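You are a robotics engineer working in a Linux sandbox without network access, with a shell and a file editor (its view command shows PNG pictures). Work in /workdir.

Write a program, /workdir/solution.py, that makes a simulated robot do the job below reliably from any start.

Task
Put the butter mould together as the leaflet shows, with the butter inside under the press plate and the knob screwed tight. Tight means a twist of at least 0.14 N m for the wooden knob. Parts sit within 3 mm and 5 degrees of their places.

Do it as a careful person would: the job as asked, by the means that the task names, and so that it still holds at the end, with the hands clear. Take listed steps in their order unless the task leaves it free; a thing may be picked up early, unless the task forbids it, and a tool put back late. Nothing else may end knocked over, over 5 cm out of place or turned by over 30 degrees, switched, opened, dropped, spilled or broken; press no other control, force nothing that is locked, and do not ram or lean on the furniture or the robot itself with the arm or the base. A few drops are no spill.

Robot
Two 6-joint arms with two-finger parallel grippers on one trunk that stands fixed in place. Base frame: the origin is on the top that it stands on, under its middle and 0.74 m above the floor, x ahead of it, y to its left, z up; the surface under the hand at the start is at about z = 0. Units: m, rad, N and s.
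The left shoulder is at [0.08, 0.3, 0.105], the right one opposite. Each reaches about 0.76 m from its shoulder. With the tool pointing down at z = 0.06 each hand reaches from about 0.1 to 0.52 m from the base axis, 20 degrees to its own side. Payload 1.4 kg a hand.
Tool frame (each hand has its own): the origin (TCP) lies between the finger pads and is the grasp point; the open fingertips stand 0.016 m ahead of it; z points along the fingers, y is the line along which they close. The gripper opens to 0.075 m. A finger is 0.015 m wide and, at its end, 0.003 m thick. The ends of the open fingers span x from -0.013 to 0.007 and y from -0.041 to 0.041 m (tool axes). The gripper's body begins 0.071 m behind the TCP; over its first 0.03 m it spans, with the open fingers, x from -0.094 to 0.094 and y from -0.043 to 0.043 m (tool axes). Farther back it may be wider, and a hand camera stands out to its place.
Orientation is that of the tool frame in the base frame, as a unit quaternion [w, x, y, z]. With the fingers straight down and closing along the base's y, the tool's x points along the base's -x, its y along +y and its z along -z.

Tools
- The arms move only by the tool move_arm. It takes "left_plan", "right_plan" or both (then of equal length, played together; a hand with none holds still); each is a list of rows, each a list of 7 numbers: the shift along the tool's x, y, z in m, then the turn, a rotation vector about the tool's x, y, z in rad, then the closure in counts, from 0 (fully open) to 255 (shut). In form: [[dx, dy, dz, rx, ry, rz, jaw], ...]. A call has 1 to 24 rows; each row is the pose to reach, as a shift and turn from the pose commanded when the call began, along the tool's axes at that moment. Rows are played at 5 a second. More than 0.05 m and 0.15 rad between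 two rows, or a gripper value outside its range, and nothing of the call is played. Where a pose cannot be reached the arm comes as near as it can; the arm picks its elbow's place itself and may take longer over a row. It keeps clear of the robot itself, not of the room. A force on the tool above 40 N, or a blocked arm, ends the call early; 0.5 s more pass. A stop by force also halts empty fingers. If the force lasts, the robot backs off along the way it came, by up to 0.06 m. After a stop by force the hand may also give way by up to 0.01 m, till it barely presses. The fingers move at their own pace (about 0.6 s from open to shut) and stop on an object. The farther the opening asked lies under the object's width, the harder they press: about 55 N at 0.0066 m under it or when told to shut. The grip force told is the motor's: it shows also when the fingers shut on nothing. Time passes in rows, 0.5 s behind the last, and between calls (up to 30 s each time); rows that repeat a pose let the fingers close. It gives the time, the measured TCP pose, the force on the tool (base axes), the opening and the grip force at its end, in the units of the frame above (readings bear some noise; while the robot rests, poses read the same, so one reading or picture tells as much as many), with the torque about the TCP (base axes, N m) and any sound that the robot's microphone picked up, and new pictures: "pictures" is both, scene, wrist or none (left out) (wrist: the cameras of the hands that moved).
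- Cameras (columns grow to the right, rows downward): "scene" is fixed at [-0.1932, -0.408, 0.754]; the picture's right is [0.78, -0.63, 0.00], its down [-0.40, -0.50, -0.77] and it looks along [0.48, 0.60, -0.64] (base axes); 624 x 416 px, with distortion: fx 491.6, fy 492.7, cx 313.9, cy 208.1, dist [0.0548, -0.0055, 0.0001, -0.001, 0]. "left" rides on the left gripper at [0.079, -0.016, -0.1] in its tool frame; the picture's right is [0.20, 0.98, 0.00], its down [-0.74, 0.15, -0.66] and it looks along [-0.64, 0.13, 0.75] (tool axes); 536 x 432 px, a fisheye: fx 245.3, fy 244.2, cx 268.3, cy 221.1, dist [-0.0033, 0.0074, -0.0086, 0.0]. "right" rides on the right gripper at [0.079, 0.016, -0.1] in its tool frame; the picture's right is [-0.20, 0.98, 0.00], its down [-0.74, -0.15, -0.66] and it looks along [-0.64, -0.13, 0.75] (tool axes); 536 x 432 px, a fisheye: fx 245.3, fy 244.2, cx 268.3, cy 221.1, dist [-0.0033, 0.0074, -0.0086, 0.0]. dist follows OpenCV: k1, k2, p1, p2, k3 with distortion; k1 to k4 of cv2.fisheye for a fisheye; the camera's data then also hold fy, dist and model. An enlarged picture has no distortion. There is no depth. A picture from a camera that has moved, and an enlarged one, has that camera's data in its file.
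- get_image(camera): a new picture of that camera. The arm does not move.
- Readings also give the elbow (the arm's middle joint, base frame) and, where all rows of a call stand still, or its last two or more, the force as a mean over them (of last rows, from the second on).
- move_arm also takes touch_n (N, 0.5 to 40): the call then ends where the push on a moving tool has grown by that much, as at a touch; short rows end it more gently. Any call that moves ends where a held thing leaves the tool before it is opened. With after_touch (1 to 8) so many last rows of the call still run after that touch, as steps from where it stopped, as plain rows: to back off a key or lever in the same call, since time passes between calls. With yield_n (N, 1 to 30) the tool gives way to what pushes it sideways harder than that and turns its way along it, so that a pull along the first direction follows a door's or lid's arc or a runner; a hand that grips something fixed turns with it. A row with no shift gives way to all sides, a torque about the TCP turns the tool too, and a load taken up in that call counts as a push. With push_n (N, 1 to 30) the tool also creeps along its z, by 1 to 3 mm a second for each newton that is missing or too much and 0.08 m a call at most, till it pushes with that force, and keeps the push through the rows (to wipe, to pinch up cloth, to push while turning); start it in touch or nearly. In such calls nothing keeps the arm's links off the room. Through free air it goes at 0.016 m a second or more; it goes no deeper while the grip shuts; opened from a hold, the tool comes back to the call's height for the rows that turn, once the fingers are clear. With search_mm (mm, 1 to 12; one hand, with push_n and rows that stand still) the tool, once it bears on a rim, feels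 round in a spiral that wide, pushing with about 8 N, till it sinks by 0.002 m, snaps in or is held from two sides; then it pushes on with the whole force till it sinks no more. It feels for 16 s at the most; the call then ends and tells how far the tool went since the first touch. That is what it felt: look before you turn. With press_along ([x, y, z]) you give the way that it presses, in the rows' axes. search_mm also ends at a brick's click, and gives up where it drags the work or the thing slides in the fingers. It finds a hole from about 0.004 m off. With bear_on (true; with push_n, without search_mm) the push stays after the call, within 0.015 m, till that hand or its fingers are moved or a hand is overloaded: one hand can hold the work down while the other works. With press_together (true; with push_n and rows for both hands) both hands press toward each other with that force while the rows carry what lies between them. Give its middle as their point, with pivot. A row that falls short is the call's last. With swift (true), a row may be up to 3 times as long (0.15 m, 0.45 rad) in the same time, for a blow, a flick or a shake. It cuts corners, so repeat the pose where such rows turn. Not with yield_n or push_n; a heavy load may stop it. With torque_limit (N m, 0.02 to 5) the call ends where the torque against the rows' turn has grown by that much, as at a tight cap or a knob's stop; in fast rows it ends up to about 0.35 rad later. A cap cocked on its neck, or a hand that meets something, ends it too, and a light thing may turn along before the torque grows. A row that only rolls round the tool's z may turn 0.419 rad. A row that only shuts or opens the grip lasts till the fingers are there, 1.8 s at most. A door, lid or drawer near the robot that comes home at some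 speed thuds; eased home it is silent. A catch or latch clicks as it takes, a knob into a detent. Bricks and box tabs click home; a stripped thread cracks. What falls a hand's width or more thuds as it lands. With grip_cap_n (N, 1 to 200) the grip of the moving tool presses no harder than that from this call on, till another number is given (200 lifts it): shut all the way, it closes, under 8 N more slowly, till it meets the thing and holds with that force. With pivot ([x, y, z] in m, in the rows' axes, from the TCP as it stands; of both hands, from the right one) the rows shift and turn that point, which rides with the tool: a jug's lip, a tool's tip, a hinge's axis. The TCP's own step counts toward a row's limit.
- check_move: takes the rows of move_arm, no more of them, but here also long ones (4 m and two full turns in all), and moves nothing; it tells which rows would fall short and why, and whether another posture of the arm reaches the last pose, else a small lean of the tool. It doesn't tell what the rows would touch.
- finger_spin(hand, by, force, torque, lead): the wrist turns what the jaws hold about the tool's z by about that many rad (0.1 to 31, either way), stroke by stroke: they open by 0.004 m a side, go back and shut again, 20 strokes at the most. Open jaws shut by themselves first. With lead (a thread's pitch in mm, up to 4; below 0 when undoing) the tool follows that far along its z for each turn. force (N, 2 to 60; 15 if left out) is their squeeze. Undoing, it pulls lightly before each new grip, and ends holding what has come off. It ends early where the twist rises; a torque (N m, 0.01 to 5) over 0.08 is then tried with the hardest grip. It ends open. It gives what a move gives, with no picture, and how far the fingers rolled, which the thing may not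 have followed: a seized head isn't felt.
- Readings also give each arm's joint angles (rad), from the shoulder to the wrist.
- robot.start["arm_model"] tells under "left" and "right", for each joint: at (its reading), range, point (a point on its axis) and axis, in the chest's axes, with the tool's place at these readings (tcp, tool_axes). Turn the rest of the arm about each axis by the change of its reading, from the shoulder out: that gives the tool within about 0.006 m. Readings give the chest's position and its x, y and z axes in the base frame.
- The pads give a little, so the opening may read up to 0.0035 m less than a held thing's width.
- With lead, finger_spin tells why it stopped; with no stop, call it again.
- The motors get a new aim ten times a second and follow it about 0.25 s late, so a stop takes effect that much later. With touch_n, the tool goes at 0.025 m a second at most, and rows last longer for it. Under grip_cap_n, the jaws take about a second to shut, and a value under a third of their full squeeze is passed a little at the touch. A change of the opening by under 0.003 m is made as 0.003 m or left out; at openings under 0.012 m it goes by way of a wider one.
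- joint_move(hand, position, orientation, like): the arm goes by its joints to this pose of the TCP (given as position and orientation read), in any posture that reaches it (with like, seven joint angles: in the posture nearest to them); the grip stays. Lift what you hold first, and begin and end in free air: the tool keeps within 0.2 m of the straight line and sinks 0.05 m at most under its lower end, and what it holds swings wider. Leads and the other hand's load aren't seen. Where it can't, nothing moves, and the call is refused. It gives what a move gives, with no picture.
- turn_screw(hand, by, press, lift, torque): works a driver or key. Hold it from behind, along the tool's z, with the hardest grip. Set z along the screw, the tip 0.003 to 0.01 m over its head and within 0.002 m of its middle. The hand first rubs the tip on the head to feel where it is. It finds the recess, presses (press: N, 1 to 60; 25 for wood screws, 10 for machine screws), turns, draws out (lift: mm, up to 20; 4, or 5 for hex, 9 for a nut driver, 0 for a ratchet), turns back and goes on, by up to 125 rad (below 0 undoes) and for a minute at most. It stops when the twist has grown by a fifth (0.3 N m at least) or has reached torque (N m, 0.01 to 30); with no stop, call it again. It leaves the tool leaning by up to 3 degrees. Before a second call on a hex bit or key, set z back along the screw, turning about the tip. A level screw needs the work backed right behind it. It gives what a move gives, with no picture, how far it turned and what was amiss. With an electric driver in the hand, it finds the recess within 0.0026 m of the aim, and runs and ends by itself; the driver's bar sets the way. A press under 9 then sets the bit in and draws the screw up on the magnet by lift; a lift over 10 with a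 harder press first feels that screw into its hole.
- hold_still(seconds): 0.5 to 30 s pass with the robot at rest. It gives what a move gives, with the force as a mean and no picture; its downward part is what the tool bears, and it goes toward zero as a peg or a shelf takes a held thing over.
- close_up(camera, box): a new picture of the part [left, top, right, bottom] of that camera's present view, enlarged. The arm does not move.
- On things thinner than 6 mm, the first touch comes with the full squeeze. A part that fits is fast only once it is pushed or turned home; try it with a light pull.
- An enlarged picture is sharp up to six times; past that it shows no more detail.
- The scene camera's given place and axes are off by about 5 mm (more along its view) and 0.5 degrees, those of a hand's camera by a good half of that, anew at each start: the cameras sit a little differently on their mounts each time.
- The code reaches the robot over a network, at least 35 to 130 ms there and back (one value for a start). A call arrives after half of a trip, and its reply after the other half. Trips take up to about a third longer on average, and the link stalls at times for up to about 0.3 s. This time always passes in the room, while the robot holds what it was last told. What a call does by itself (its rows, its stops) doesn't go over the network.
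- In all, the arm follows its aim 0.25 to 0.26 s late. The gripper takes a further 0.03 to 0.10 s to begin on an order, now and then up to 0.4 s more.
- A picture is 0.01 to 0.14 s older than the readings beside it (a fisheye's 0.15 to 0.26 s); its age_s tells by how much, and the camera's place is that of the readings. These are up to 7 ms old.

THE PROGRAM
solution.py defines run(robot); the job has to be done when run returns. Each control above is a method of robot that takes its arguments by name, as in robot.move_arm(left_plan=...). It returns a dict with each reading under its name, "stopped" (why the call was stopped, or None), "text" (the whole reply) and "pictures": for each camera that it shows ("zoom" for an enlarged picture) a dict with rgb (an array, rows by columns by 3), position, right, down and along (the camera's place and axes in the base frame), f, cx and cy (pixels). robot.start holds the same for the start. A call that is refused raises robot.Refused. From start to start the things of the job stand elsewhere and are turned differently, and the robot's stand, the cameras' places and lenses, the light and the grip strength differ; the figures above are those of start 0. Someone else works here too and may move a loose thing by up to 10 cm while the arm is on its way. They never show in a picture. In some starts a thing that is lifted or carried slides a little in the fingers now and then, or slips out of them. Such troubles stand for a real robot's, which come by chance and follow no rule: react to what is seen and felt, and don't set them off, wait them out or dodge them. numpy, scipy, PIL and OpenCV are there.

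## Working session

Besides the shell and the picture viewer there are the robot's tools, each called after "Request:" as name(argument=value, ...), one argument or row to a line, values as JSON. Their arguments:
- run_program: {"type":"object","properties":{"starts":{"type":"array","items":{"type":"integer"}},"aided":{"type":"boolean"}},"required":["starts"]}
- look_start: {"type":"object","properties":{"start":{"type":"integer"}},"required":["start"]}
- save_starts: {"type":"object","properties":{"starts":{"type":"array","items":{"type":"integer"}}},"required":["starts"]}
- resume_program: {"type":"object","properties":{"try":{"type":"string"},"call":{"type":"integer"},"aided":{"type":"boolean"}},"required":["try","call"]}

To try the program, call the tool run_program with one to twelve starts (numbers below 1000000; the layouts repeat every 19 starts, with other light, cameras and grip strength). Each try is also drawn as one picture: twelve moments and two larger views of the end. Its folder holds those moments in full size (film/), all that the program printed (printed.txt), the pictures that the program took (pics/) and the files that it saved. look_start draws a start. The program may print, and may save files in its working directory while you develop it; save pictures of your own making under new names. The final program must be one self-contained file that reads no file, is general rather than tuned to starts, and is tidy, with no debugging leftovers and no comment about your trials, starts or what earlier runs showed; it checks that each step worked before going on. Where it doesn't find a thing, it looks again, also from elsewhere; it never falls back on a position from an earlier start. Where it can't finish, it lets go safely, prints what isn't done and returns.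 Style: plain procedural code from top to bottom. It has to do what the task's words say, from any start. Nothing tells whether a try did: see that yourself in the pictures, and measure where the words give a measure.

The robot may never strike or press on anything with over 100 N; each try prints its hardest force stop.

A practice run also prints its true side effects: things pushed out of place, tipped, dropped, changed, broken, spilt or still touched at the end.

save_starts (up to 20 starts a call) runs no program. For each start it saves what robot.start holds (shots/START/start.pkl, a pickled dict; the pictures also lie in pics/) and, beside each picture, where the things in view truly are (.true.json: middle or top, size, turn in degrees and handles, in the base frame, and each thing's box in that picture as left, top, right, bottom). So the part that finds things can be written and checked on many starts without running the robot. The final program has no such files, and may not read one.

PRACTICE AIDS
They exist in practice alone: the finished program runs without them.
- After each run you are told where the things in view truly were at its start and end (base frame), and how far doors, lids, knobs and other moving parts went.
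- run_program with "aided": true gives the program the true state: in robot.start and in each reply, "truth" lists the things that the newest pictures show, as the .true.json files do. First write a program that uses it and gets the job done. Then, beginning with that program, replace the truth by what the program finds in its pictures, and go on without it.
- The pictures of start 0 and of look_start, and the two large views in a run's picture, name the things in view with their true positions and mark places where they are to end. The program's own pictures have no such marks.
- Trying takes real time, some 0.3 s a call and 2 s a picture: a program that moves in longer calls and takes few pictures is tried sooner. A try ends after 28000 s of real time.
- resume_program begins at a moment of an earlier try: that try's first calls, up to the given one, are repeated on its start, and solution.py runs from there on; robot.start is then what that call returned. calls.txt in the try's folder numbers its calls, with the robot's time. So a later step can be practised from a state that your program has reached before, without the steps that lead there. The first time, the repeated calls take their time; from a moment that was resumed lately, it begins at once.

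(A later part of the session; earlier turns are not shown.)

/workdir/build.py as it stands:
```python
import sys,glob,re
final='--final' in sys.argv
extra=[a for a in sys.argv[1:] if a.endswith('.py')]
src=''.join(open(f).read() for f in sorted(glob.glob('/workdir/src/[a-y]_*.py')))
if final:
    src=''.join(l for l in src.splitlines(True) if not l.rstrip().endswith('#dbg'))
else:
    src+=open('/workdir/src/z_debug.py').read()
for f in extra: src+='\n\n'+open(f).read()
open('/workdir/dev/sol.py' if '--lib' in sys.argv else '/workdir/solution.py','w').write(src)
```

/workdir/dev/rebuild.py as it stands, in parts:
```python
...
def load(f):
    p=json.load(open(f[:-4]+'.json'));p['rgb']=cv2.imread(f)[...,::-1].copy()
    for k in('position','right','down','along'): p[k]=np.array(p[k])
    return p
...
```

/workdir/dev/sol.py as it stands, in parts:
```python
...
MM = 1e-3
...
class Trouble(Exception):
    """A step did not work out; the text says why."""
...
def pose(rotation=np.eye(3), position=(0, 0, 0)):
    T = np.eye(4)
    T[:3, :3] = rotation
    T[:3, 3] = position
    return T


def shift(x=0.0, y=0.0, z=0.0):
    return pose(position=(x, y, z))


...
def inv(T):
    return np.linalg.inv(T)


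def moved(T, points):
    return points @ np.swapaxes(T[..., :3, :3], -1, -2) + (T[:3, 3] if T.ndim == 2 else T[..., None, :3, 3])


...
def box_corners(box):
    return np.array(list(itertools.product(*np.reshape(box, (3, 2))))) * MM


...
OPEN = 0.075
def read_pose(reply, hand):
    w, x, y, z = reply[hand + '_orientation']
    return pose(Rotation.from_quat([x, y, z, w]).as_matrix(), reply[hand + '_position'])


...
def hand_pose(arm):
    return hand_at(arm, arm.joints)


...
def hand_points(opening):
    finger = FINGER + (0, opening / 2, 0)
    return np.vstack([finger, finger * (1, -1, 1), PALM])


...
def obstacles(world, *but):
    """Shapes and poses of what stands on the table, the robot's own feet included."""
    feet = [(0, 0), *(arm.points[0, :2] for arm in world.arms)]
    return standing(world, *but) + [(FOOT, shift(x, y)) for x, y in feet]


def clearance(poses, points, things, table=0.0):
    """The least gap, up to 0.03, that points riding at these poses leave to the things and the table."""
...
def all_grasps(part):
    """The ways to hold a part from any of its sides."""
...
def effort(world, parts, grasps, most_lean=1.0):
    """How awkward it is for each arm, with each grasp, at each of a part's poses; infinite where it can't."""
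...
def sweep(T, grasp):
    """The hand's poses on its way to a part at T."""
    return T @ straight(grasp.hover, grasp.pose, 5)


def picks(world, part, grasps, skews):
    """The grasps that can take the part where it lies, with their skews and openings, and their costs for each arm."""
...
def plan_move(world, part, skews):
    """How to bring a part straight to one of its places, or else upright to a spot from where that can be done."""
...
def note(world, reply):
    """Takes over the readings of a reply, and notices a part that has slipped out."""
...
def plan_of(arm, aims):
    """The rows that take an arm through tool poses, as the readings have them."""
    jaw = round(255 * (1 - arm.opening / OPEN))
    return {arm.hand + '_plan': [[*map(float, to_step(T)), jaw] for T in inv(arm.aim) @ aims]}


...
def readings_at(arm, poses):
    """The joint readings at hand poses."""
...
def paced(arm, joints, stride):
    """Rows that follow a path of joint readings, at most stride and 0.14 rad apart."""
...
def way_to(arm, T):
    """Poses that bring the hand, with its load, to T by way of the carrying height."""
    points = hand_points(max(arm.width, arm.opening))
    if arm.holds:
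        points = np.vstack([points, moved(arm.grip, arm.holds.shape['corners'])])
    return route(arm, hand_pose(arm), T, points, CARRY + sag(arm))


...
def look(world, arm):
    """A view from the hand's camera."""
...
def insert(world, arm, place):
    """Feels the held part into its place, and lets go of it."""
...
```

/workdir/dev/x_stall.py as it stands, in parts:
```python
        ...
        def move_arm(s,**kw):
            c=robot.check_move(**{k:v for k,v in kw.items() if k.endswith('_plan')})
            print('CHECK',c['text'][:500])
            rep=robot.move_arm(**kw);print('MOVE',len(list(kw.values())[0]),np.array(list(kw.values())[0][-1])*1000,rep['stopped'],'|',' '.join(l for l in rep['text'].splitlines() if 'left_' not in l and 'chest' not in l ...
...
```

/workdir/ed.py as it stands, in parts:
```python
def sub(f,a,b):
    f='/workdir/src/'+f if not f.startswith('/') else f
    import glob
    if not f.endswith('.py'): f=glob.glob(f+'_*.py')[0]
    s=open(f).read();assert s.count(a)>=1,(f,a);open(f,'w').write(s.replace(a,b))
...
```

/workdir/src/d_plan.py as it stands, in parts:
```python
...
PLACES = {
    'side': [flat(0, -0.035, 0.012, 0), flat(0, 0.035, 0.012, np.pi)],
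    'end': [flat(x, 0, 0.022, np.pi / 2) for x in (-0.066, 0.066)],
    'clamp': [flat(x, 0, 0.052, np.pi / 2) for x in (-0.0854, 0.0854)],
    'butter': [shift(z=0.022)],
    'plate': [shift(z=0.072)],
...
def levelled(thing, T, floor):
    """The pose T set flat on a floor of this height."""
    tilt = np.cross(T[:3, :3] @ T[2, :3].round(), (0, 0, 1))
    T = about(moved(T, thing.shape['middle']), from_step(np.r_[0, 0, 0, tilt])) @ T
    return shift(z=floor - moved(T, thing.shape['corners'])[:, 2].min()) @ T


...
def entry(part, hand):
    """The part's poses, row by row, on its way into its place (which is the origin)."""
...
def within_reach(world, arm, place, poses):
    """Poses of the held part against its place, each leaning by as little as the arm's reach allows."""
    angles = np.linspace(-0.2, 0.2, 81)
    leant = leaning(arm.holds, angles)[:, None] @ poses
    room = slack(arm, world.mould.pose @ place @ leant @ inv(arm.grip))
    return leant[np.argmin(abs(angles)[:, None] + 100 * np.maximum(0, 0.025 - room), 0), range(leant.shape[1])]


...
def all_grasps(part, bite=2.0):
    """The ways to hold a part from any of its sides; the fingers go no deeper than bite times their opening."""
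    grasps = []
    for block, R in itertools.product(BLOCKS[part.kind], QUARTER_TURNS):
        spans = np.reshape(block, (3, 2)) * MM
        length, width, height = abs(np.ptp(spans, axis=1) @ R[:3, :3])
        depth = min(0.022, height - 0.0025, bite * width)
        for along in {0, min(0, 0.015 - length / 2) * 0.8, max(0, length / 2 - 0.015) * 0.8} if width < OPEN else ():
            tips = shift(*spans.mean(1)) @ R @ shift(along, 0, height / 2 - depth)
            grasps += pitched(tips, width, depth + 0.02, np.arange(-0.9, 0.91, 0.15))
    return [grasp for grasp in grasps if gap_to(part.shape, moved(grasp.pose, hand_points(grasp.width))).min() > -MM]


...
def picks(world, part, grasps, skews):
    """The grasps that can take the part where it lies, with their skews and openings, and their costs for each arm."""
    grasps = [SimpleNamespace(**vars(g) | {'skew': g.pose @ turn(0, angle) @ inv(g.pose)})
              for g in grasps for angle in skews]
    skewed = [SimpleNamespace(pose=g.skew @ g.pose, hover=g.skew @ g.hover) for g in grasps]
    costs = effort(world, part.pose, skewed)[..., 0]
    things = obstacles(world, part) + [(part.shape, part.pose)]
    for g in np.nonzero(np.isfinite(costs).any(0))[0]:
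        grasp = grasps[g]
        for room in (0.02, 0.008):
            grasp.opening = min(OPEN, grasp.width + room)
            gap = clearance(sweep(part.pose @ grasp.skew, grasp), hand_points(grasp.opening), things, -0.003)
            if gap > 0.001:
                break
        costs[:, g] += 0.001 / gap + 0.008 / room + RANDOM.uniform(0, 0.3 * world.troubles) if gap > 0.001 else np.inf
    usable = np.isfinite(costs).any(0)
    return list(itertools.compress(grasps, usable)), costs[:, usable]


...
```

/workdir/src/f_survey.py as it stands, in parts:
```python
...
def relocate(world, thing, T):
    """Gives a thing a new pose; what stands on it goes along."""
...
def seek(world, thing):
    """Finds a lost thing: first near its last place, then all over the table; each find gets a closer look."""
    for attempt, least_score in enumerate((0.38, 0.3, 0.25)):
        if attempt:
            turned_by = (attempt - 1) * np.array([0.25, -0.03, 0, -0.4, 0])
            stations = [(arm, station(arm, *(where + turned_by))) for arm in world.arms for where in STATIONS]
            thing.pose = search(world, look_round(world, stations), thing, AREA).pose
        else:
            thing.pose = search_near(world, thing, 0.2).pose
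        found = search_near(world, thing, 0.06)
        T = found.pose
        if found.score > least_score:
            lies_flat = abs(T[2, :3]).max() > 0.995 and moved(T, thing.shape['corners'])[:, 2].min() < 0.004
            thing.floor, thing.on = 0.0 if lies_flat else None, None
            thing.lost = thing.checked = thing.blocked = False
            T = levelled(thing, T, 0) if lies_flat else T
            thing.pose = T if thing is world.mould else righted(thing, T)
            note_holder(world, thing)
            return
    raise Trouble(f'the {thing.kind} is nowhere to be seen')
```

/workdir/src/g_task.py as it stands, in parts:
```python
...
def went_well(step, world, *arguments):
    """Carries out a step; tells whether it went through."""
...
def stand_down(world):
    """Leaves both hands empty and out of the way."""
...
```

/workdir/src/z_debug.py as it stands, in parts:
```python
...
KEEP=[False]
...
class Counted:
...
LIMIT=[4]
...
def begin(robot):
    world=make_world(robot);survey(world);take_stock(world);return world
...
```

Request:
resume_program(
  try="091_start111",
  call=124,
  aided=true,
)

```text
start 111: the program ran to its end; ended at 986 s after 142 calls; force stops 0; side effects: none; picture: runs/093_start111/film.png
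truly, at the start (base frame, m): mould base middle [0.247, -0.079, 0.011], turned -178.0 degrees; mould side middle [0.193, 0.179, 0.045], turned 79.0 degrees; mould end middle [0.386, 0.151, 0.04], turned -81.0 degrees; mould clamp middle [0.296, -0.544, 0.02], turned -43.0 degrees; mould side middle [0.251, 0.168, 0.045], turned 79.0 degrees; mould end middle [0.396, 0.092, 0.04], turned -81.0 degrees; mould clamp middle [0.193, -0.224, 0.02], turned 3.0 degrees; butter block middle [0.396, -0.386, 0.029], turned -79.0 degrees; press plate middle [0.175, -0.451, 0.016], turned 102.0 degrees; wooden knob middle [0.424, -0.201, 0.019], turned 40.0 degrees; butter dish middle [0.396, -0.386, 0.005], turned -79.0 degrees; end holder middle [0.391, 0.122, 0.012], turned -81.0 degrees; side holder middle [0.222, 0.174, 0.012], turned -101.0 degrees; scrubbing brush middle [0.71, 0.373, 0.042], turned -96.0 degrees; leaflet middle [0.645, -0.061, 0.133], turned -92.0 degrees
truly, at the end (base frame, m): mould base middle [0.247, -0.079, 0.011], turned -178.0 degrees; mould side middle [0.246, -0.044, 0.047], turned -177.0 degrees; mould end middle [0.386, 0.151, 0.04], turned -81.0 degrees; mould clamp middle [0.296, -0.544, 0.02], turned -43.0 degrees; mould side middle [0.223, 0.17, 0.031], turned 79.0 degrees; mould end middle [0.396, 0.092, 0.04], turned -81.0 degrees; mould clamp middle [0.193, -0.224, 0.02], turned 3.0 degrees; butter block middle [0.396, -0.386, 0.029], turned -79.0 degrees; press plate middle [0.175, -0.451, 0.016], turned 102.0 degrees; wooden knob middle [0.424, -0.201, 0.019], turned 40.0 degrees; butter dish middle [0.396, -0.386, 0.005], turned -79.0 degrees; side holder middle [0.222, 0.174, 0.012], turned -101.0 degrees; end holder middle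 [0.391, 0.122, 0.012], turned -81.0 degrees
left 1 troubles 6
```

```bash
cd /workdir; d=$(ls -d runs/* | tail -1); echo $d; grep -a "SEEK\|Trouble\|INSPECT\|pick\|SET" $d/full.txt | cut -c1-200
```

```text
runs/093_start111
Trouble: neither hand can get at the side.
pick side right pitch 0.3 width 0.014 relay
SET DOWN side [ 275.6 -355.     0. ] ('err', array([-0.4,  1. ,  0. ]), 'tilt', 0, 'vs 0')
pick side right pitch 0.0 width 0.014 
INSPECT side 0.71 279 1.0 [-0.5 -0.3 -0.3 -1.   0.6  0.1] [('true 0', 0)]
SEEK side 3 0.64 (0.66) [256.8 164.2  32.5] [-0. -1.  0.] ('err', array([-0.4,  1.3,  1.8]), 'tilt', 90, 'vs 90')
SEEK side 3 0.68 (0.70) [257.5 164.6  31.7] [-0. -1.  0.] ('err', array([0.2, 1.6, 1. ]), 'tilt', 90, 'vs 89')
Trouble: neither hand can get at the side.
SEEK side 3 0.64 (0.66) [257.3 164.6  32.6] [ 0. -1. -0.] ('err', array([0. , 1.7, 1.5]), 'tilt', 90, 'vs 90')
SEEK side 3 0.67 (0.71) [257.1 164.1  31.3] [ 0. -1.  0.] ('err', array([-0.2,  1.2,  0.7]), 'tilt', 90, 'vs 89')
Trouble: neither hand can get at the side.
SEEK side 3 0.64 (0.67) [257.1 164.   32.6] [-0. -1. -0.] ('err', array([-0.2,  1.1,  1.5]), 'tilt', 90, 'vs 90')
SEEK side 3 0.69 (0.73) [257.6 164.8  31.7] [-0. -1.  0.] ('err', array([0.3, 1.9, 0.7]), 'tilt', 90, 'vs 90')
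Trouble: neither hand can get at the side.
SEEK side 3 0.63 (0.68) [257.1 164.4  33.2] [-0. -1. -0.] ('err', array([-0.2,  1.5,  1.4]), 'tilt', 90, 'vs 91')
SEEK side 3 0.68 (0.73) [257.2 164.4  31.8] [-0. -1. -0.] ('err', array([-0. ,  1.5,  0.8]), 'tilt', 90, 'vs 90')
Trouble: neither hand can get at the side.
SEEK side 3 0.63 (0.67) [257.1 164.5  32.8] [ 0. -1. -0.] ('err', array([-0.1,  1.7,  1.2]), 'tilt', 90, 'vs 91')
SEEK side 3 0.67 (0.71) [257.7 164.7  31. ] [-0. -1.  0.] ('err', array([0.4, 1.7, 1. ]), 'tilt', 90, 'vs 88')
Trouble: neither hand can get at the side.
```

```bash
cd /workdir; python3 build.py --lib; ls runs/093_start111/at*.pkl; cat > dev/t_flat.py <<'E'
import sys;sys.path.insert(0,'/workdir/dev')
import sol,glob,io,contextlib
from sol import *
class U(pickle.Unpickler):
    def find_class(s,m,n): return getattr(sol,n) if m in('<run_path>','__main__') else super().find_class(m,n)
w=U(open(sys.argv[1],'rb')).load()[1]
part=next(t for t in w.things if t.kind=='side')
H=next(t for t in w.things if t.kind=='side holder')
np.set_printoptions(precision=2)
print(moved(inv(H.pose)@part.pose,box_corners((0,0,-7,7,0,70)))[:4]*1e3,part.floor,part.on)
gs=all_grasps(part);print(len(gs))
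c=effort(w,part.pose,gs)[...,0]
things=obstacles(w,part)
for i in np.nonzero(np.isfinite(c).any(0))[0]:
    g=gs[i]
    if abs((part.pose@g.pose)[2,2])>.95:print(g.width,c[:,i],'others %.4f own %.4f'%(clearance(sweep(part.pose,g),hand_points(min(OPEN,g.width+.008)),things,-.003),clearance(sweep(part.pose,g),hand_points(min(OPEN,g.width+.008)),[(part.shape,part.pose)],-.003)))
for bite in (2,.65):
  for sk in (0,.2,.4):
    gs,tp=picks(w,part,all_grasps(part,bite),{sk,-sk});print(bite,sk,len(gs),np.isfinite(tp).sum(1),tp.min(initial=9),plan_move(w,part,{sk,-sk},bite) is not None)
E
python3 dev/t_flat.py $(ls runs/093_start111/at*.pkl | tail -1)
```

```text
runs/093_start111/at124.pkl
runs/093_start111/at138.pkl
runs/093_start111/at147.pkl
runs/093_start111/at176.pkl
runs/093_start111/at179.pkl
runs/093_start111/at197.pkl
runs/093_start111/at214.pkl
runs/093_start111/at231.pkl
runs/093_start111/at248.pkl
runs/093_start111/at265.pkl
[[ -3.96 -38.24  34.23]
 [ -2.9   31.73  35.72]
 [ -4.13 -37.94  20.24]
 [ -3.07  32.04  21.73]] None None
498
0.07 [ inf 0.42] others -0.0010 own 0.0025
0.07 [0.43  inf] others -0.0012 own 0.0025
0.07 [0.16  inf] others -0.0015 own 0.0025
0.07 [0.24  inf] others -0.0015 own 0.0025
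0.07 [0.38  inf] others -0.0015 own 0.0025
0.07 [ inf 0.36] others -0.0004 own 0.0025
0.07 [ inf 0.32] others -0.0005 own 0.0025
0.07 [0.38  inf] others -0.0009 own 0.0025
0.07 [0.43  inf] others -0.0009 own 0.0025
0.07 [0.46  inf] others -0.0016 own 0.0025
0.07 [0.26  inf] others -0.0018 own 0.0025
0.07 [0.13  inf] others -0.0021 own 0.0025
0.07 [0.25  inf] others -0.0021 own 0.0025
0.07 [0.4 inf] others -0.0021 own 0.0025
0.07 [0.38  inf] others -0.0012 own 0.0025
0.07 [0.23  inf] others -0.0013 own 0.0025
0.07 [0.12  inf] others -0.0015 own 0.0025
0.07 [0.25  inf] others -0.0013 own 0.0025
0.07 [0.43  inf] others -0.0013 own 0.0025
0.07 [0.39  inf] others -0.0018 own 0.0025
0.07 [0.24  inf] others -0.0019 own 0.0025
0.07 [0.12  inf] others -0.0021 own 0.0025
0.07 [0.25  inf] others -0.0019 own 0.0025
0.07 [0.41  inf] others -0.0019 own 0.0025
0.07 [0.37  inf] others -0.0005 own 0.0025
0.07 [0.23  inf] others -0.0007 own 0.0025
0.07 [0.11  inf] others -0.0008 own 0.0025
0.07 [0.26  inf] others -0.0007 own 0.0025
0.07 [0.47  inf] others -0.0007 own 0.0025
2 0 0 [0 0] 9.0 False
2 0.2 0 [0 0] 9.0 False
2 0.4 0 [0 0] 9.0 False
0.65 0 0 [0 0] 9.0 False
0.65 0.2 0 [0 0] 9.0 False
0.65 0.4 0 [0 0] 9.0 False
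```

```bash
cd /workdir; PYTHONPATH=. python3 - <<'E'
from ed import *
sub('d',"the fingers go no deeper than bite times their opening.","the fingers go no deeper than bite times its thickness.")
sub('d',"bite * width)","bite * min(width, height))")
sub('d',"""    things = obstacles(world, part) + [(part.shape, part.pose)]
    for g in""","""    things = obstacles(world, part) + [(part.shape, part.pose)]
    brush = 0.5 * MM * min(world.troubles, 6)  # where nothing else helps, the fingers may brush past things
    for g in""")
sub('d',"gap = clearance(sweep(part.pose @ grasp.skew, grasp), hand_points(grasp.opening), things, -0.003)","gap = clearance(sweep(part.pose @ grasp.skew, grasp), hand_points(grasp.opening), things, -0.003) + brush")
sub('f','''each find gets a closer look."""
''','''each find gets a closer look."""
    for other in world.things:
        if other.floor is not None and not other.on:
            relocate(world, other, levelled(other, other.pose, other.floor))
''')
E
grep -n "BLOCKS = " -A8 src/d_plan.py; python3 build.py --lib; python3 dev/t_flat.py runs/093_start111/at265.pkl | tail -6; awk 'length>120' src/[a-g]*.py | grep -v dbg
```

```text
21:BLOCKS = {
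22-    'side': [(-75, 75, -7, 7, 0, 70)],
23-    'end': [(-32.5, 32.5, -6, 6, 0, 60)],
24-    'clamp': [(-42, 42, -7, 7, 25, 40), (-55, -43, -7, 7, 0, 40), (43, 55, -7, 7, 0, 40)],
25-    'butter': [(-57, 57, -25, 25, 0, 50)],
26-    'plate': [(-59, 59, -27, 27, 0, 20)],
27-    'knob': [(-16, 16, -16, 16, 14, 38), (-13, 13, -13, 13, 0, 10)],
28-}
29-
2 0 54 [43 12] 1.3158861844922312 True
2 0.2 72 [56 17] 1.1200822954568397 True
2 0.4 14 [14  0] 1.7731316641089212 True
0.65 0 62 [51 12] 0.9070150766726635 True
0.65 0.2 86 [65 22] 1.1837971034997754 True
0.65 0.4 12 [12  0] 1.7409877702372778 True
```

```bash
cd /workdir; cat > dev/x_early.py <<'E'
real_insert=insert
import os
SEED=int(os.path.basename(os.getcwd()).split('start')[1])+1000*int(os.path.basename(os.getcwd())[:3])
CH=np.random.default_rng(SEED);DONE=set()
KINDS=eval(open('/workdir/dev/chaos.txt').read())
def insert(world,arm,place):
    part=arm.holds;key=(part.kind,len(world.places[part.kind]))
    if key not in DONE and CH.random()<KINDS.get(key,0):
        DONE.add(key)
        way=entry(part,arm.grasp.pose);over=within_reach(world,arm,place,shift(z=0.005)@way[0])[0]
        aims=paced(arm,readings_at(arm,way_to(arm,world.mould.pose@place@over@inv(arm.grip))),0.035)
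        k=int(CH.integers(*KINDS['rows']));aims=aims[:min(k+2,len(aims)-2)];plan=plan_of(arm,aims)
        for row in plan[arm.hand+'_plan'][-2:]: row[6]=round(255*(1-min(OPEN,arm.width+.008)/OPEN))
        reply=world.robot.move_arm(**plan);arm.aim=read_pose(reply,arm.hand)
        arm.holds,arm.opening,part.lost=None,OPEN,True
        note(world,reply);part.pose=hand_pose(arm)@arm.grip
        print('CHAOS drop',key,k,part.pose[:3,3]*1e3)
        raise Trouble('dropped on purpose')
    DONE.add(key)
    real_insert(world,arm,place)
@logged
def run(robot):
    KEEP[0]=False;LIMIT[0]=7
    world=begin(Counted(robot))
    for kind in list(PLACES)[KINDS['kinds']:]: del PLACES[kind]
    went_well(assemble,world);stand_down(world)
    print('left',{k:len(world.places[k]) for k in PLACES if world.places[k]},file=sys.__stdout__)
E
echo "{('side',2):1,('side',1):0,('end',2):.7,('end',1):0,'rows':(1,7),'kinds':2}" > dev/chaos.txt; python3 build.py dev/x_early.py
```

```text
(no output)
```

Request:
run_program(
  starts=[8,9,10,11,12,13,14,15,16,17],
  aided=true,
)

```text
start 8: the program ran to its end; ended at 609 s after 261 calls; force stops 0; side effects: none; picture: runs/094_start8/film.png
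truly, at the start (base frame, m): mould base middle [0.287, 0.02, 0.011], turned -179.0 degrees; mould side middle [0.205, 0.26, 0.045], turned 84.0 degrees; mould end middle [0.468, 0.196, 0.04], turned -79.0 degrees; mould clamp middle [0.326, -0.144, 0.02], turned 9.0 degrees; mould side middle [0.265, 0.253, 0.045], turned 84.0 degrees; mould end middle [0.48, 0.137, 0.04], turned -79.0 degrees; mould clamp middle [0.2, -0.349, 0.02], turned 141.0 degrees; butter block middle [0.469, -0.229, 0.029], turned -85.0 degrees; press plate middle [0.445, -0.411, 0.016], turned -34.0 degrees; wooden knob middle [0.272, -0.218, 0.019], turned 131.0 degrees; butter dish middle [0.469, -0.229, 0.005], turned -85.0 degrees; end holder middle [0.474, 0.167, 0.012], turned -79.0 degrees; side holder middle [0.235, 0.257, 0.012], turned -96.0 degrees; leaflet middle [0.65, -0.05, 0.133], turned -92.0 degrees; scrubbing brush middle [0.71, 0.473, 0.042], turned -96.0 degrees
truly, at the end (base frame, m): mould base middle [0.287, 0.019, 0.011], turned -179.0 degrees; mould side middle [0.286, 0.055, 0.047], turned -179.0 degrees; mould end middle [0.354, 0.021, 0.052], turned -178.0 degrees; mould clamp middle [0.326, -0.144, 0.02], turned 9.0 degrees; mould side middle [0.288, -0.015, 0.047], turned 1.0 degrees; mould end middle [0.22, 0.018, 0.052], turned 2.0 degrees; mould clamp middle [0.2, -0.349, 0.02], turned 141.0 degrees; butter block middle [0.469, -0.229, 0.029], turned -85.0 degrees; press plate middle [0.445, -0.411, 0.016], turned -34.0 degrees; wooden knob middle [0.272, -0.218, 0.019], turned 131.0 degrees; side holder middle [0.235, 0.257, 0.012], turned -96.0 degrees; butter dish middle [0.469, -0.229, 0.005], turned -85.0 degrees; end holder middle [0.472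, 0.174, 0.012], turned -79.0 degrees
left {}

start 9: the program ran to its end; ended at 564 s after 238 calls; force stops 0; side effects: none; picture: runs/094_start9/film.png
truly, at the start (base frame, m): mould base middle [0.324, 0.031, 0.011], turned 82.0 degrees; mould side middle [0.217, 0.332, 0.045], turned 72.0 degrees; mould end middle [0.486, 0.261, 0.04], turned -90.0 degrees; mould clamp middle [0.256, -0.185, 0.02], turned -37.0 degrees; mould side middle [0.274, 0.313, 0.045], turned 72.0 degrees; mould end middle [0.485, 0.201, 0.04], turned -90.0 degrees; mould clamp middle [0.455, -0.034, 0.02], turned -174.0 degrees; butter block middle [0.418, -0.208, 0.029], turned -103.0 degrees; press plate middle [0.298, -0.361, 0.016], turned -12.0 degrees; wooden knob middle [0.413, -0.392, 0.019], turned 143.0 degrees; butter dish middle [0.418, -0.208, 0.005], turned -103.0 degrees; end holder middle [0.486, 0.231, 0.012], turned -90.0 degrees; side holder middle [0.245, 0.322, 0.012], turned -108.0 degrees; leaflet middle [0.623, -0.07, 0.133], turned -95.0 degrees; scrubbing brush middle [0.71, 0.473, 0.042], turned -96.0 degrees
truly, at the end (base frame, m): mould base middle [0.324, 0.031, 0.011], turned 82.0 degrees; mould side middle [0.29, 0.036, 0.047], turned -99.0 degrees; mould end middle [0.315, -0.035, 0.052], turned -98.0 degrees; mould clamp middle [0.256, -0.185, 0.02], turned -37.0 degrees; mould side middle [0.359, 0.026, 0.047], turned 82.0 degrees; mould end middle [0.334, 0.097, 0.052], turned -98.0 degrees; mould clamp middle [0.455, -0.034, 0.02], turned -174.0 degrees; butter block middle [0.418, -0.208, 0.029], turned -103.0 degrees; press plate middle [0.298, -0.361, 0.016], turned -12.0 degrees; wooden knob middle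 [0.413, -0.392, 0.019], turned 143.0 degrees; side holder middle [0.245, 0.322, 0.012], turned -108.0 degrees; butter dish middle [0.418, -0.208, 0.005], turned -103.0 degrees; end holder middle [0.486, 0.231, 0.012], turned -90.0 degrees
left {}

start 10: the program ran to its end; ended at 413 s after 182 calls; force stops 0; side effects: none; picture: runs/094_start10/film.png
truly, at the start (base frame, m): mould base middle [0.266, 0.067, 0.011], turned 14.0 degrees; mould side middle [0.25, 0.369, 0.045], turned 63.0 degrees; mould end middle [0.484, 0.37, 0.04], turned -86.0 degrees; mould clamp middle [0.149, -0.099, 0.02], turned -109.0 degrees; mould side middle [0.303, 0.342, 0.045], turned 63.0 degrees; mould end middle [0.487, 0.31, 0.04], turned -86.0 degrees; mould clamp middle [0.439, -0.298, 0.02], turned 78.0 degrees; butter block middle [0.384, -0.13, 0.029], turned -88.0 degrees; press plate middle [0.234, -0.313, 0.016], turned -18.0 degrees; wooden knob middle [0.176, -0.198, 0.019], turned -140.0 degrees; end holder middle [0.485, 0.34, 0.012], turned -86.0 degrees; side holder middle [0.277, 0.355, 0.012], turned -117.0 degrees; butter dish middle [0.384, -0.13, 0.005], turned -88.0 degrees; leaflet middle [0.662, 0.102, 0.133], turned -87.0 degrees; scrubbing brush middle [0.71, 0.573, 0.042], turned -96.0 degrees
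truly, at the end (base frame, m): mould base middle [0.266, 0.067, 0.011], turned 14.0 degrees; mould side middle [0.258, 0.101, 0.047], turned -166.0 degrees; mould end middle [0.332, 0.083, 0.052], turned -166.0 degrees; mould clamp middle [0.149, -0.099, 0.02], turned -109.0 degrees; mould side middle [0.275, 0.033, 0.047], turned 14.0 degrees; mould end middle [0.202, 0.051, 0.052], turned -166.0 degrees; mould clamp middle [0.439, -0.298, 0.02], turned 78.0 degrees; butter block middle [0.384, -0.13, 0.029], turned -88.0 degrees; press plate middle [0.234, -0.313, 0.016], turned -18.0 degrees; wooden knob middle [0.176, -0.198, 0.019], turned -140.0 degrees; side holder middle [0.277, 0.355, 0.012], turned -117.0 degrees; end holder middle [0.485, 0.34, 0.012], turned -86.0 degrees; butter dish middle [0.384, -0.13, 0.005], turned -88.0 degrees
left {}

start 11: the program ran to its end; ended at 415 s after 183 calls; force stops 0; side effects: none; picture: runs/094_start11/film.png
truly, at the start (base frame, m): mould base middle [0.224, 0.227, 0.011], turned -108.0 degrees; mould side middle [0.229, 0.582, 0.045], turned 77.0 degrees; mould end middle [0.423, 0.473, 0.04], turned -52.0 degrees; mould clamp middle [0.424, 0.263, 0.02], turned -87.0 degrees; mould side middle [0.288, 0.568, 0.045], turned 77.0 degrees; mould end middle [0.46, 0.426, 0.04], turned -52.0 degrees; mould clamp middle [0.214, -0.072, 0.02], turned 177.0 degrees; butter block middle [0.418, 0.019, 0.029], turned -93.0 degrees; press plate middle [0.326, -0.144, 0.016], turned 19.0 degrees; wooden knob middle [0.449, -0.15, 0.019], turned -153.0 degrees; end holder middle [0.442, 0.449, 0.012], turned -52.0 degrees; leaflet middle [0.635, 0.223, 0.133], turned -90.0 degrees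; butter dish middle [0.418, 0.019, 0.005], turned -93.0 degrees; side holder middle [0.258, 0.575, 0.012], turned -103.0 degrees
truly, at the end (base frame, m): mould base middle [0.224, 0.227, 0.011], turned -108.0 degrees; mould side middle [0.191, 0.238, 0.047], turned -108.0 degrees; mould end middle [0.245, 0.291, 0.052], turned -108.0 degrees; mould clamp middle [0.424, 0.263, 0.02], turned -87.0 degrees; mould side middle [0.258, 0.217, 0.047], turned 72.0 degrees; mould end middle [0.204, 0.164, 0.052], turned -108.0 degrees; mould clamp middle [0.214, -0.072, 0.02], turned 177.0 degrees; butter block middle [0.418, 0.019, 0.029], turned -93.0 degrees; press plate middle [0.326, -0.144, 0.016], turned 19.0 degrees; wooden knob middle [0.449, -0.15, 0.019], turned -153.0 degrees; side holder middle [0.258, 0.575, 0.012], turned -103.0 degrees; end holder middle [0.442, 0.449, 0.012], turned -52.0 degrees
left {}

start 12: the program ran to its end; ended at 502 s after 210 calls; force stops 0; side effects: none; picture: runs/094_start12/film.png
truly, at the start (base frame, m): mould base middle [0.302, 0.15, 0.011], turned -17.0 degrees; mould side middle [0.209, 0.387, 0.045], turned 116.0 degrees; mould end middle [0.448, 0.383, 0.04], turned -124.0 degrees; mould clamp middle [0.238, -0.182, 0.02], turned -126.0 degrees; mould side middle [0.263, 0.413, 0.045], turned 116.0 degrees; mould end middle [0.415, 0.334, 0.04], turned -124.0 degrees; mould clamp middle [0.352, -0.345, 0.02], turned 33.0 degrees; butter block middle [0.437, -0.082, 0.029], turned -63.0 degrees; press plate middle [0.472, -0.365, 0.016], turned -133.0 degrees; wooden knob middle [0.296, -0.047, 0.019], turned -130.0 degrees; side holder middle [0.236, 0.4, 0.012], turned -64.0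 degrees; butter dish middle [0.437, -0.082, 0.005], turned -63.0 degrees; end holder middle [0.431, 0.359, 0.012], turned -124.0 degrees
truly, at the end (base frame, m): mould base middle [0.302, 0.15, 0.011], turned -17.0 degrees; mould side middle [0.312, 0.184, 0.047], turned 163.0 degrees; mould end middle [0.239, 0.17, 0.052], turned 163.0 degrees; mould clamp middle [0.238, -0.182, 0.02], turned -126.0 degrees; mould side middle [0.292, 0.117, 0.047], turned -17.0 degrees; mould end middle [0.366, 0.132, 0.052], turned 163.0 degrees; mould clamp middle [0.352, -0.345, 0.02], turned 33.0 degrees; butter block middle [0.437, -0.082, 0.029], turned -63.0 degrees; press plate middle [0.472, -0.365, 0.016], turned -133.0 degrees; side holder middle [0.236, 0.4, 0.012], turned -64.0 degrees; end holder middle [0.431, 0.359, 0.012], turned -124.0 degrees
left {}

start 13: the program ran to its end; ended at 607 s after 230 calls; force stops 0; side effects: none; picture: runs/094_start13/film.png
truly, at the start (base frame, m): mould base middle [0.197, 0.01, 0.011], turned -96.0 degrees; mould side middle [0.264, 0.329, 0.045], turned 86.0 degrees; mould end middle [0.439, 0.272, 0.04], turned -81.0 degrees; mould clamp middle [0.245, -0.244, 0.02], turned 116.0 degrees; mould side middle [0.324, 0.325, 0.045], turned 86.0 degrees; mould end middle [0.449, 0.213, 0.04], turned -81.0 degrees; mould clamp middle [0.394, 0.006, 0.02], turned 78.0 degrees; butter block middle [0.432, -0.218, 0.029], turned -83.0 degrees; press plate middle [0.369, -0.408, 0.016], turned -125.0 degrees; wooden knob middle [0.523, -0.343, 0.019], turned 69.0 degrees; end holder middle [0.444, 0.243, 0.012], turned -81.0 degrees; butter dish middle [0.432, -0.218, 0.005], turned -83.0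 degrees; side holder middle [0.294, 0.327, 0.012], turned -94.0 degrees; scrubbing brush middle [0.71, 0.473, 0.042], turned -96.0 degrees; leaflet middle [0.659, 0.009, 0.133], turned -88.0 degrees
truly, at the end (base frame, m): mould base middle [0.197, 0.01, 0.011], turned -96.0 degrees; mould side middle [0.232, 0.007, 0.047], turned 83.0 degrees; mould end middle [0.189, -0.056, 0.052], turned -96.0 degrees; mould clamp middle [0.245, -0.244, 0.02], turned 116.0 degrees; mould side middle [0.162, 0.014, 0.047], turned -97.0 degrees; mould end middle [0.205, 0.076, 0.052], turned -96.0 degrees; mould clamp middle [0.394, 0.006, 0.02], turned 78.0 degrees; butter block middle [0.432, -0.218, 0.029], turned -83.0 degrees; press plate middle [0.369, -0.408, 0.016], turned -125.0 degrees; wooden knob middle [0.523, -0.343, 0.019], turned 69.0 degrees; side holder middle [0.294, 0.327, 0.012], turned -94.0 degrees; butter dish middle [0.432, -0.218, 0.005], turned -83.0 degrees; end holder middle [0.444, 0.246, 0.012], turned -82.0 degrees
left {}

start 14: the program ran to its end; ended at 481 s after 183 calls; force stops 0; side effects: none; picture: runs/094_start14/film.png
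truly, at the start (base frame, m): mould base middle [0.236, 0.087, 0.011], turned -176.0 degrees; mould side middle [0.223, 0.303, 0.045], turned 121.0 degrees; mould end middle [0.441, 0.257, 0.04], turned -79.0 degrees; mould clamp middle [0.485, 0.053, 0.02], turned -170.0 degrees; mould side middle [0.274, 0.333, 0.045], turned 121.0 degrees; mould end middle [0.453, 0.198, 0.04], turned -79.0 degrees; mould clamp middle [0.181, -0.14, 0.02], turned -82.0 degrees; butter block middle [0.47, -0.11, 0.029], turned -90.0 degrees; press plate middle [0.376, -0.323, 0.016], turned -40.0 degrees; wooden knob middle [0.622, -0.159, 0.019], turned -86.0 degrees; end holder middle [0.447, 0.228, 0.012], turned -79.0 degrees; side holder middle [0.248, 0.318, 0.012], turned -59.0 degrees; butter dish middle [0.47, -0.11, 0.005], turned -90.0 degrees; leaflet middle [0.664, 0.13, 0.133], turned -84.0 degrees; scrubbing brush middle [0.71, 0.573, 0.042], turned -96.0 degrees
truly, at the end (base frame, m): mould base middle [0.236, 0.087, 0.011], turned -176.0 degrees; mould side middle [0.238, 0.053, 0.047], turned 4.0 degrees; mould end middle [0.302, 0.092, 0.052], turned -176.0 degrees; mould clamp middle [0.485, 0.053, 0.02], turned -170.0 degrees; mould side middle [0.233, 0.122, 0.047], turned -176.0 degrees; mould end middle [0.169, 0.083, 0.052], turned -176.0 degrees; mould clamp middle [0.181, -0.14, 0.02], turned -82.0 degrees; butter block middle [0.47, -0.11, 0.029], turned -90.0 degrees; press plate middle [0.376, -0.323, 0.016], turned -40.0 degrees; wooden knob middle [0.622, -0.159, 0.019], turned -86.0 degrees; side holder middle [0.248, 0.318, 0.012], turned -59.0 degrees; end holder middle [0.447, 0.228, 0.012], turned -79.0 degrees
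left {}

start 15: the program ran to its end; ended at 1227 s after 364 calls; force stops 0; side effects: none; picture: runs/094_start15/film.png
truly, at the start (base frame, m): mould base middle [0.255, 0.279, 0.011], turned -18.0 degrees; mould side middle [0.302, 0.549, 0.045], turned 97.0 degrees; mould end middle [0.471, 0.397, 0.04], turned -55.0 degrees; mould clamp middle [0.347, 0.122, 0.02], turned 70.0 degrees; mould side middle [0.362, 0.557, 0.045], turned 97.0 degrees; mould end middle [0.505, 0.348, 0.04], turned -55.0 degrees; mould clamp middle [0.335, 0.047, 0.02], turned -112.0 degrees; butter block middle [0.474, 0.012, 0.029], turned -93.0 degrees; press plate middle [0.436, -0.186, 0.016], turned 77.0 degrees; wooden knob middle [0.241, -0.126, 0.019], turned 15.0 degrees; end holder middle [0.488, 0.372, 0.012], turned -55.0 degrees; leaflet middle [0.674, 0.249, 0.133], turned -89.0 degrees; side holder middle [0.332, 0.553, 0.012], turned -83.0 degrees; butter dish middle [0.474, 0.012, 0.005], turned -93.0 degrees
truly, at the end (base frame, m): mould base middle [0.255, 0.279, 0.011], turned -18.0 degrees; mould side middle [0.296, 0.549, 0.046], turned 97.0 degrees; mould end middle [0.471, 0.397, 0.04], turned -55.0 degrees; mould clamp middle [0.347, 0.122, 0.02], turned 70.0 degrees; mould side middle [0.336, 0.557, 0.042], turned 97.0 degrees; mould end middle [0.505, 0.348, 0.04], turned -55.0 degrees; mould clamp middle [0.335, 0.047, 0.02], turned -112.0 degrees; butter block middle [0.474, 0.012, 0.029], turned -93.0 degrees; press plate middle [0.436, -0.186, 0.016], turned 77.0 degrees; wooden knob middle [0.241, -0.126, 0.019], turned 15.0 degrees; side holder middle [0.33, 0.553, 0.012], turned -83.0 degrees; end holder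 middle [0.488, 0.372, 0.012], turned -55.0 degrees
left {'side': 2, 'end': 2}

start 16: the program ran to its end; ended at 740 s after 311 calls; force stops 0; side effects: none; picture: runs/094_start16/film.png
truly, at the start (base frame, m): mould base middle [0.247, -0.079, 0.011], turned -178.0 degrees; mould side middle [0.193, 0.179, 0.045], turned 79.0 degrees; mould end middle [0.386, 0.151, 0.04], turned -81.0 degrees; mould clamp middle [0.296, -0.544, 0.02], turned -43.0 degrees; mould side middle [0.251, 0.168, 0.045], turned 79.0 degrees; mould end middle [0.396, 0.092, 0.04], turned -81.0 degrees; mould clamp middle [0.193, -0.224, 0.02], turned 3.0 degrees; butter block middle [0.396, -0.386, 0.029], turned -79.0 degrees; press plate middle [0.175, -0.451, 0.016], turned 102.0 degrees; wooden knob middle [0.424, -0.201, 0.019], turned 40.0 degrees; butter dish middle [0.396, -0.386, 0.005], turned -79.0 degrees; end holder middle [0.391, 0.122, 0.012], turned -81.0 degrees; side holder middle [0.222, 0.174, 0.012], turned -101.0 degrees; scrubbing brush middle [0.71, 0.373, 0.042], turned -96.0 degrees; leaflet middle [0.645, -0.061, 0.133], turned -92.0 degrees
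truly, at the end (base frame, m): mould base middle [0.247, -0.079, 0.011], turned -178.0 degrees; mould side middle [0.245, -0.045, 0.047], turned -177.0 degrees; mould end middle [0.314, -0.077, 0.052], turned -177.0 degrees; mould clamp middle [0.296, -0.544, 0.02], turned -43.0 degrees; mould side middle [0.249, -0.114, 0.047], turned 2.0 degrees; mould end middle [0.181, -0.083, 0.052], turned 2.0 degrees; mould clamp middle [0.193, -0.224, 0.02], turned 3.0 degrees; butter block middle [0.396, -0.386, 0.029], turned -79.0 degrees; press plate middle [0.19, -0.461, 0.016], turned 101.0 degrees; wooden knob middle [0.424, -0.201, 0.019], turned 40.0 degrees; butter dish middle [0.396, -0.386, 0.005], turned -79.0 degrees; side holder middle [0.222, 0.174, 0.012], turned -101.0 degrees; end holder middle [0.39, 0.129, 0.012], turned -80.0 degrees
left {}

start 17: the program ran to its end; ended at 587 s after 238 calls; force stops 0; side effects: none; picture: runs/094_start17/film.png
truly, at the start (base frame, m): mould base middle [0.3, 0.012, 0.011], turned -156.0 degrees; mould side middle [0.231, 0.3, 0.045], turned 114.0 degrees; mould end middle [0.452, 0.262, 0.04], turned -84.0 degrees; mould clamp middle [0.193, -0.159, 0.02], turned -81.0 degrees; mould side middle [0.286, 0.324, 0.045], turned 114.0 degrees; mould end middle [0.458, 0.202, 0.04], turned -84.0 degrees; mould clamp middle [0.191, -0.422, 0.02], turned 88.0 degrees; butter block middle [0.458, -0.221, 0.029], turned -90.0 degrees; press plate middle [0.477, -0.381, 0.016], turned -20.0 degrees; wooden knob middle [0.291, -0.146, 0.019], turned 57.0 degrees; end holder middle [0.455, 0.232, 0.012], turned -84.0 degrees; butter dish middle [0.458, -0.221, 0.005], turned -90.0 degrees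; side holder middle [0.259, 0.312, 0.012], turned -66.0 degrees; leaflet middle [0.667, -0.058, 0.133], turned -94.0 degrees; scrubbing brush middle [0.71, 0.473, 0.042], turned -96.0 degrees
truly, at the end (base frame, m): mould base middle [0.3, 0.012, 0.011], turned -156.0 degrees; mould side middle [0.314, -0.019, 0.047], turned 25.0 degrees; mould end middle [0.36, 0.04, 0.052], turned -155.0 degrees; mould clamp middle [0.193, -0.159, 0.02], turned -81.0 degrees; mould side middle [0.285, 0.044, 0.047], turned -155.0 degrees; mould end middle [0.239, -0.015, 0.052], turned -155.0 degrees; mould clamp middle [0.191, -0.422, 0.02], turned 88.0 degrees; butter block middle [0.458, -0.221, 0.029], turned -90.0 degrees; press plate middle [0.477, -0.381, 0.016], turned -20.0 degrees; wooden knob middle [0.291, -0.146, 0.019], turned 57.0 degrees; side holder middle [0.259, 0.312, 0.012], turned -66.0 degrees; end holder middle [0.455, 0.234, 0.012], turned -84.0 degrees; butter dish middle [0.458, -0.221, 0.005], turned -90.0 degrees
left {}
```

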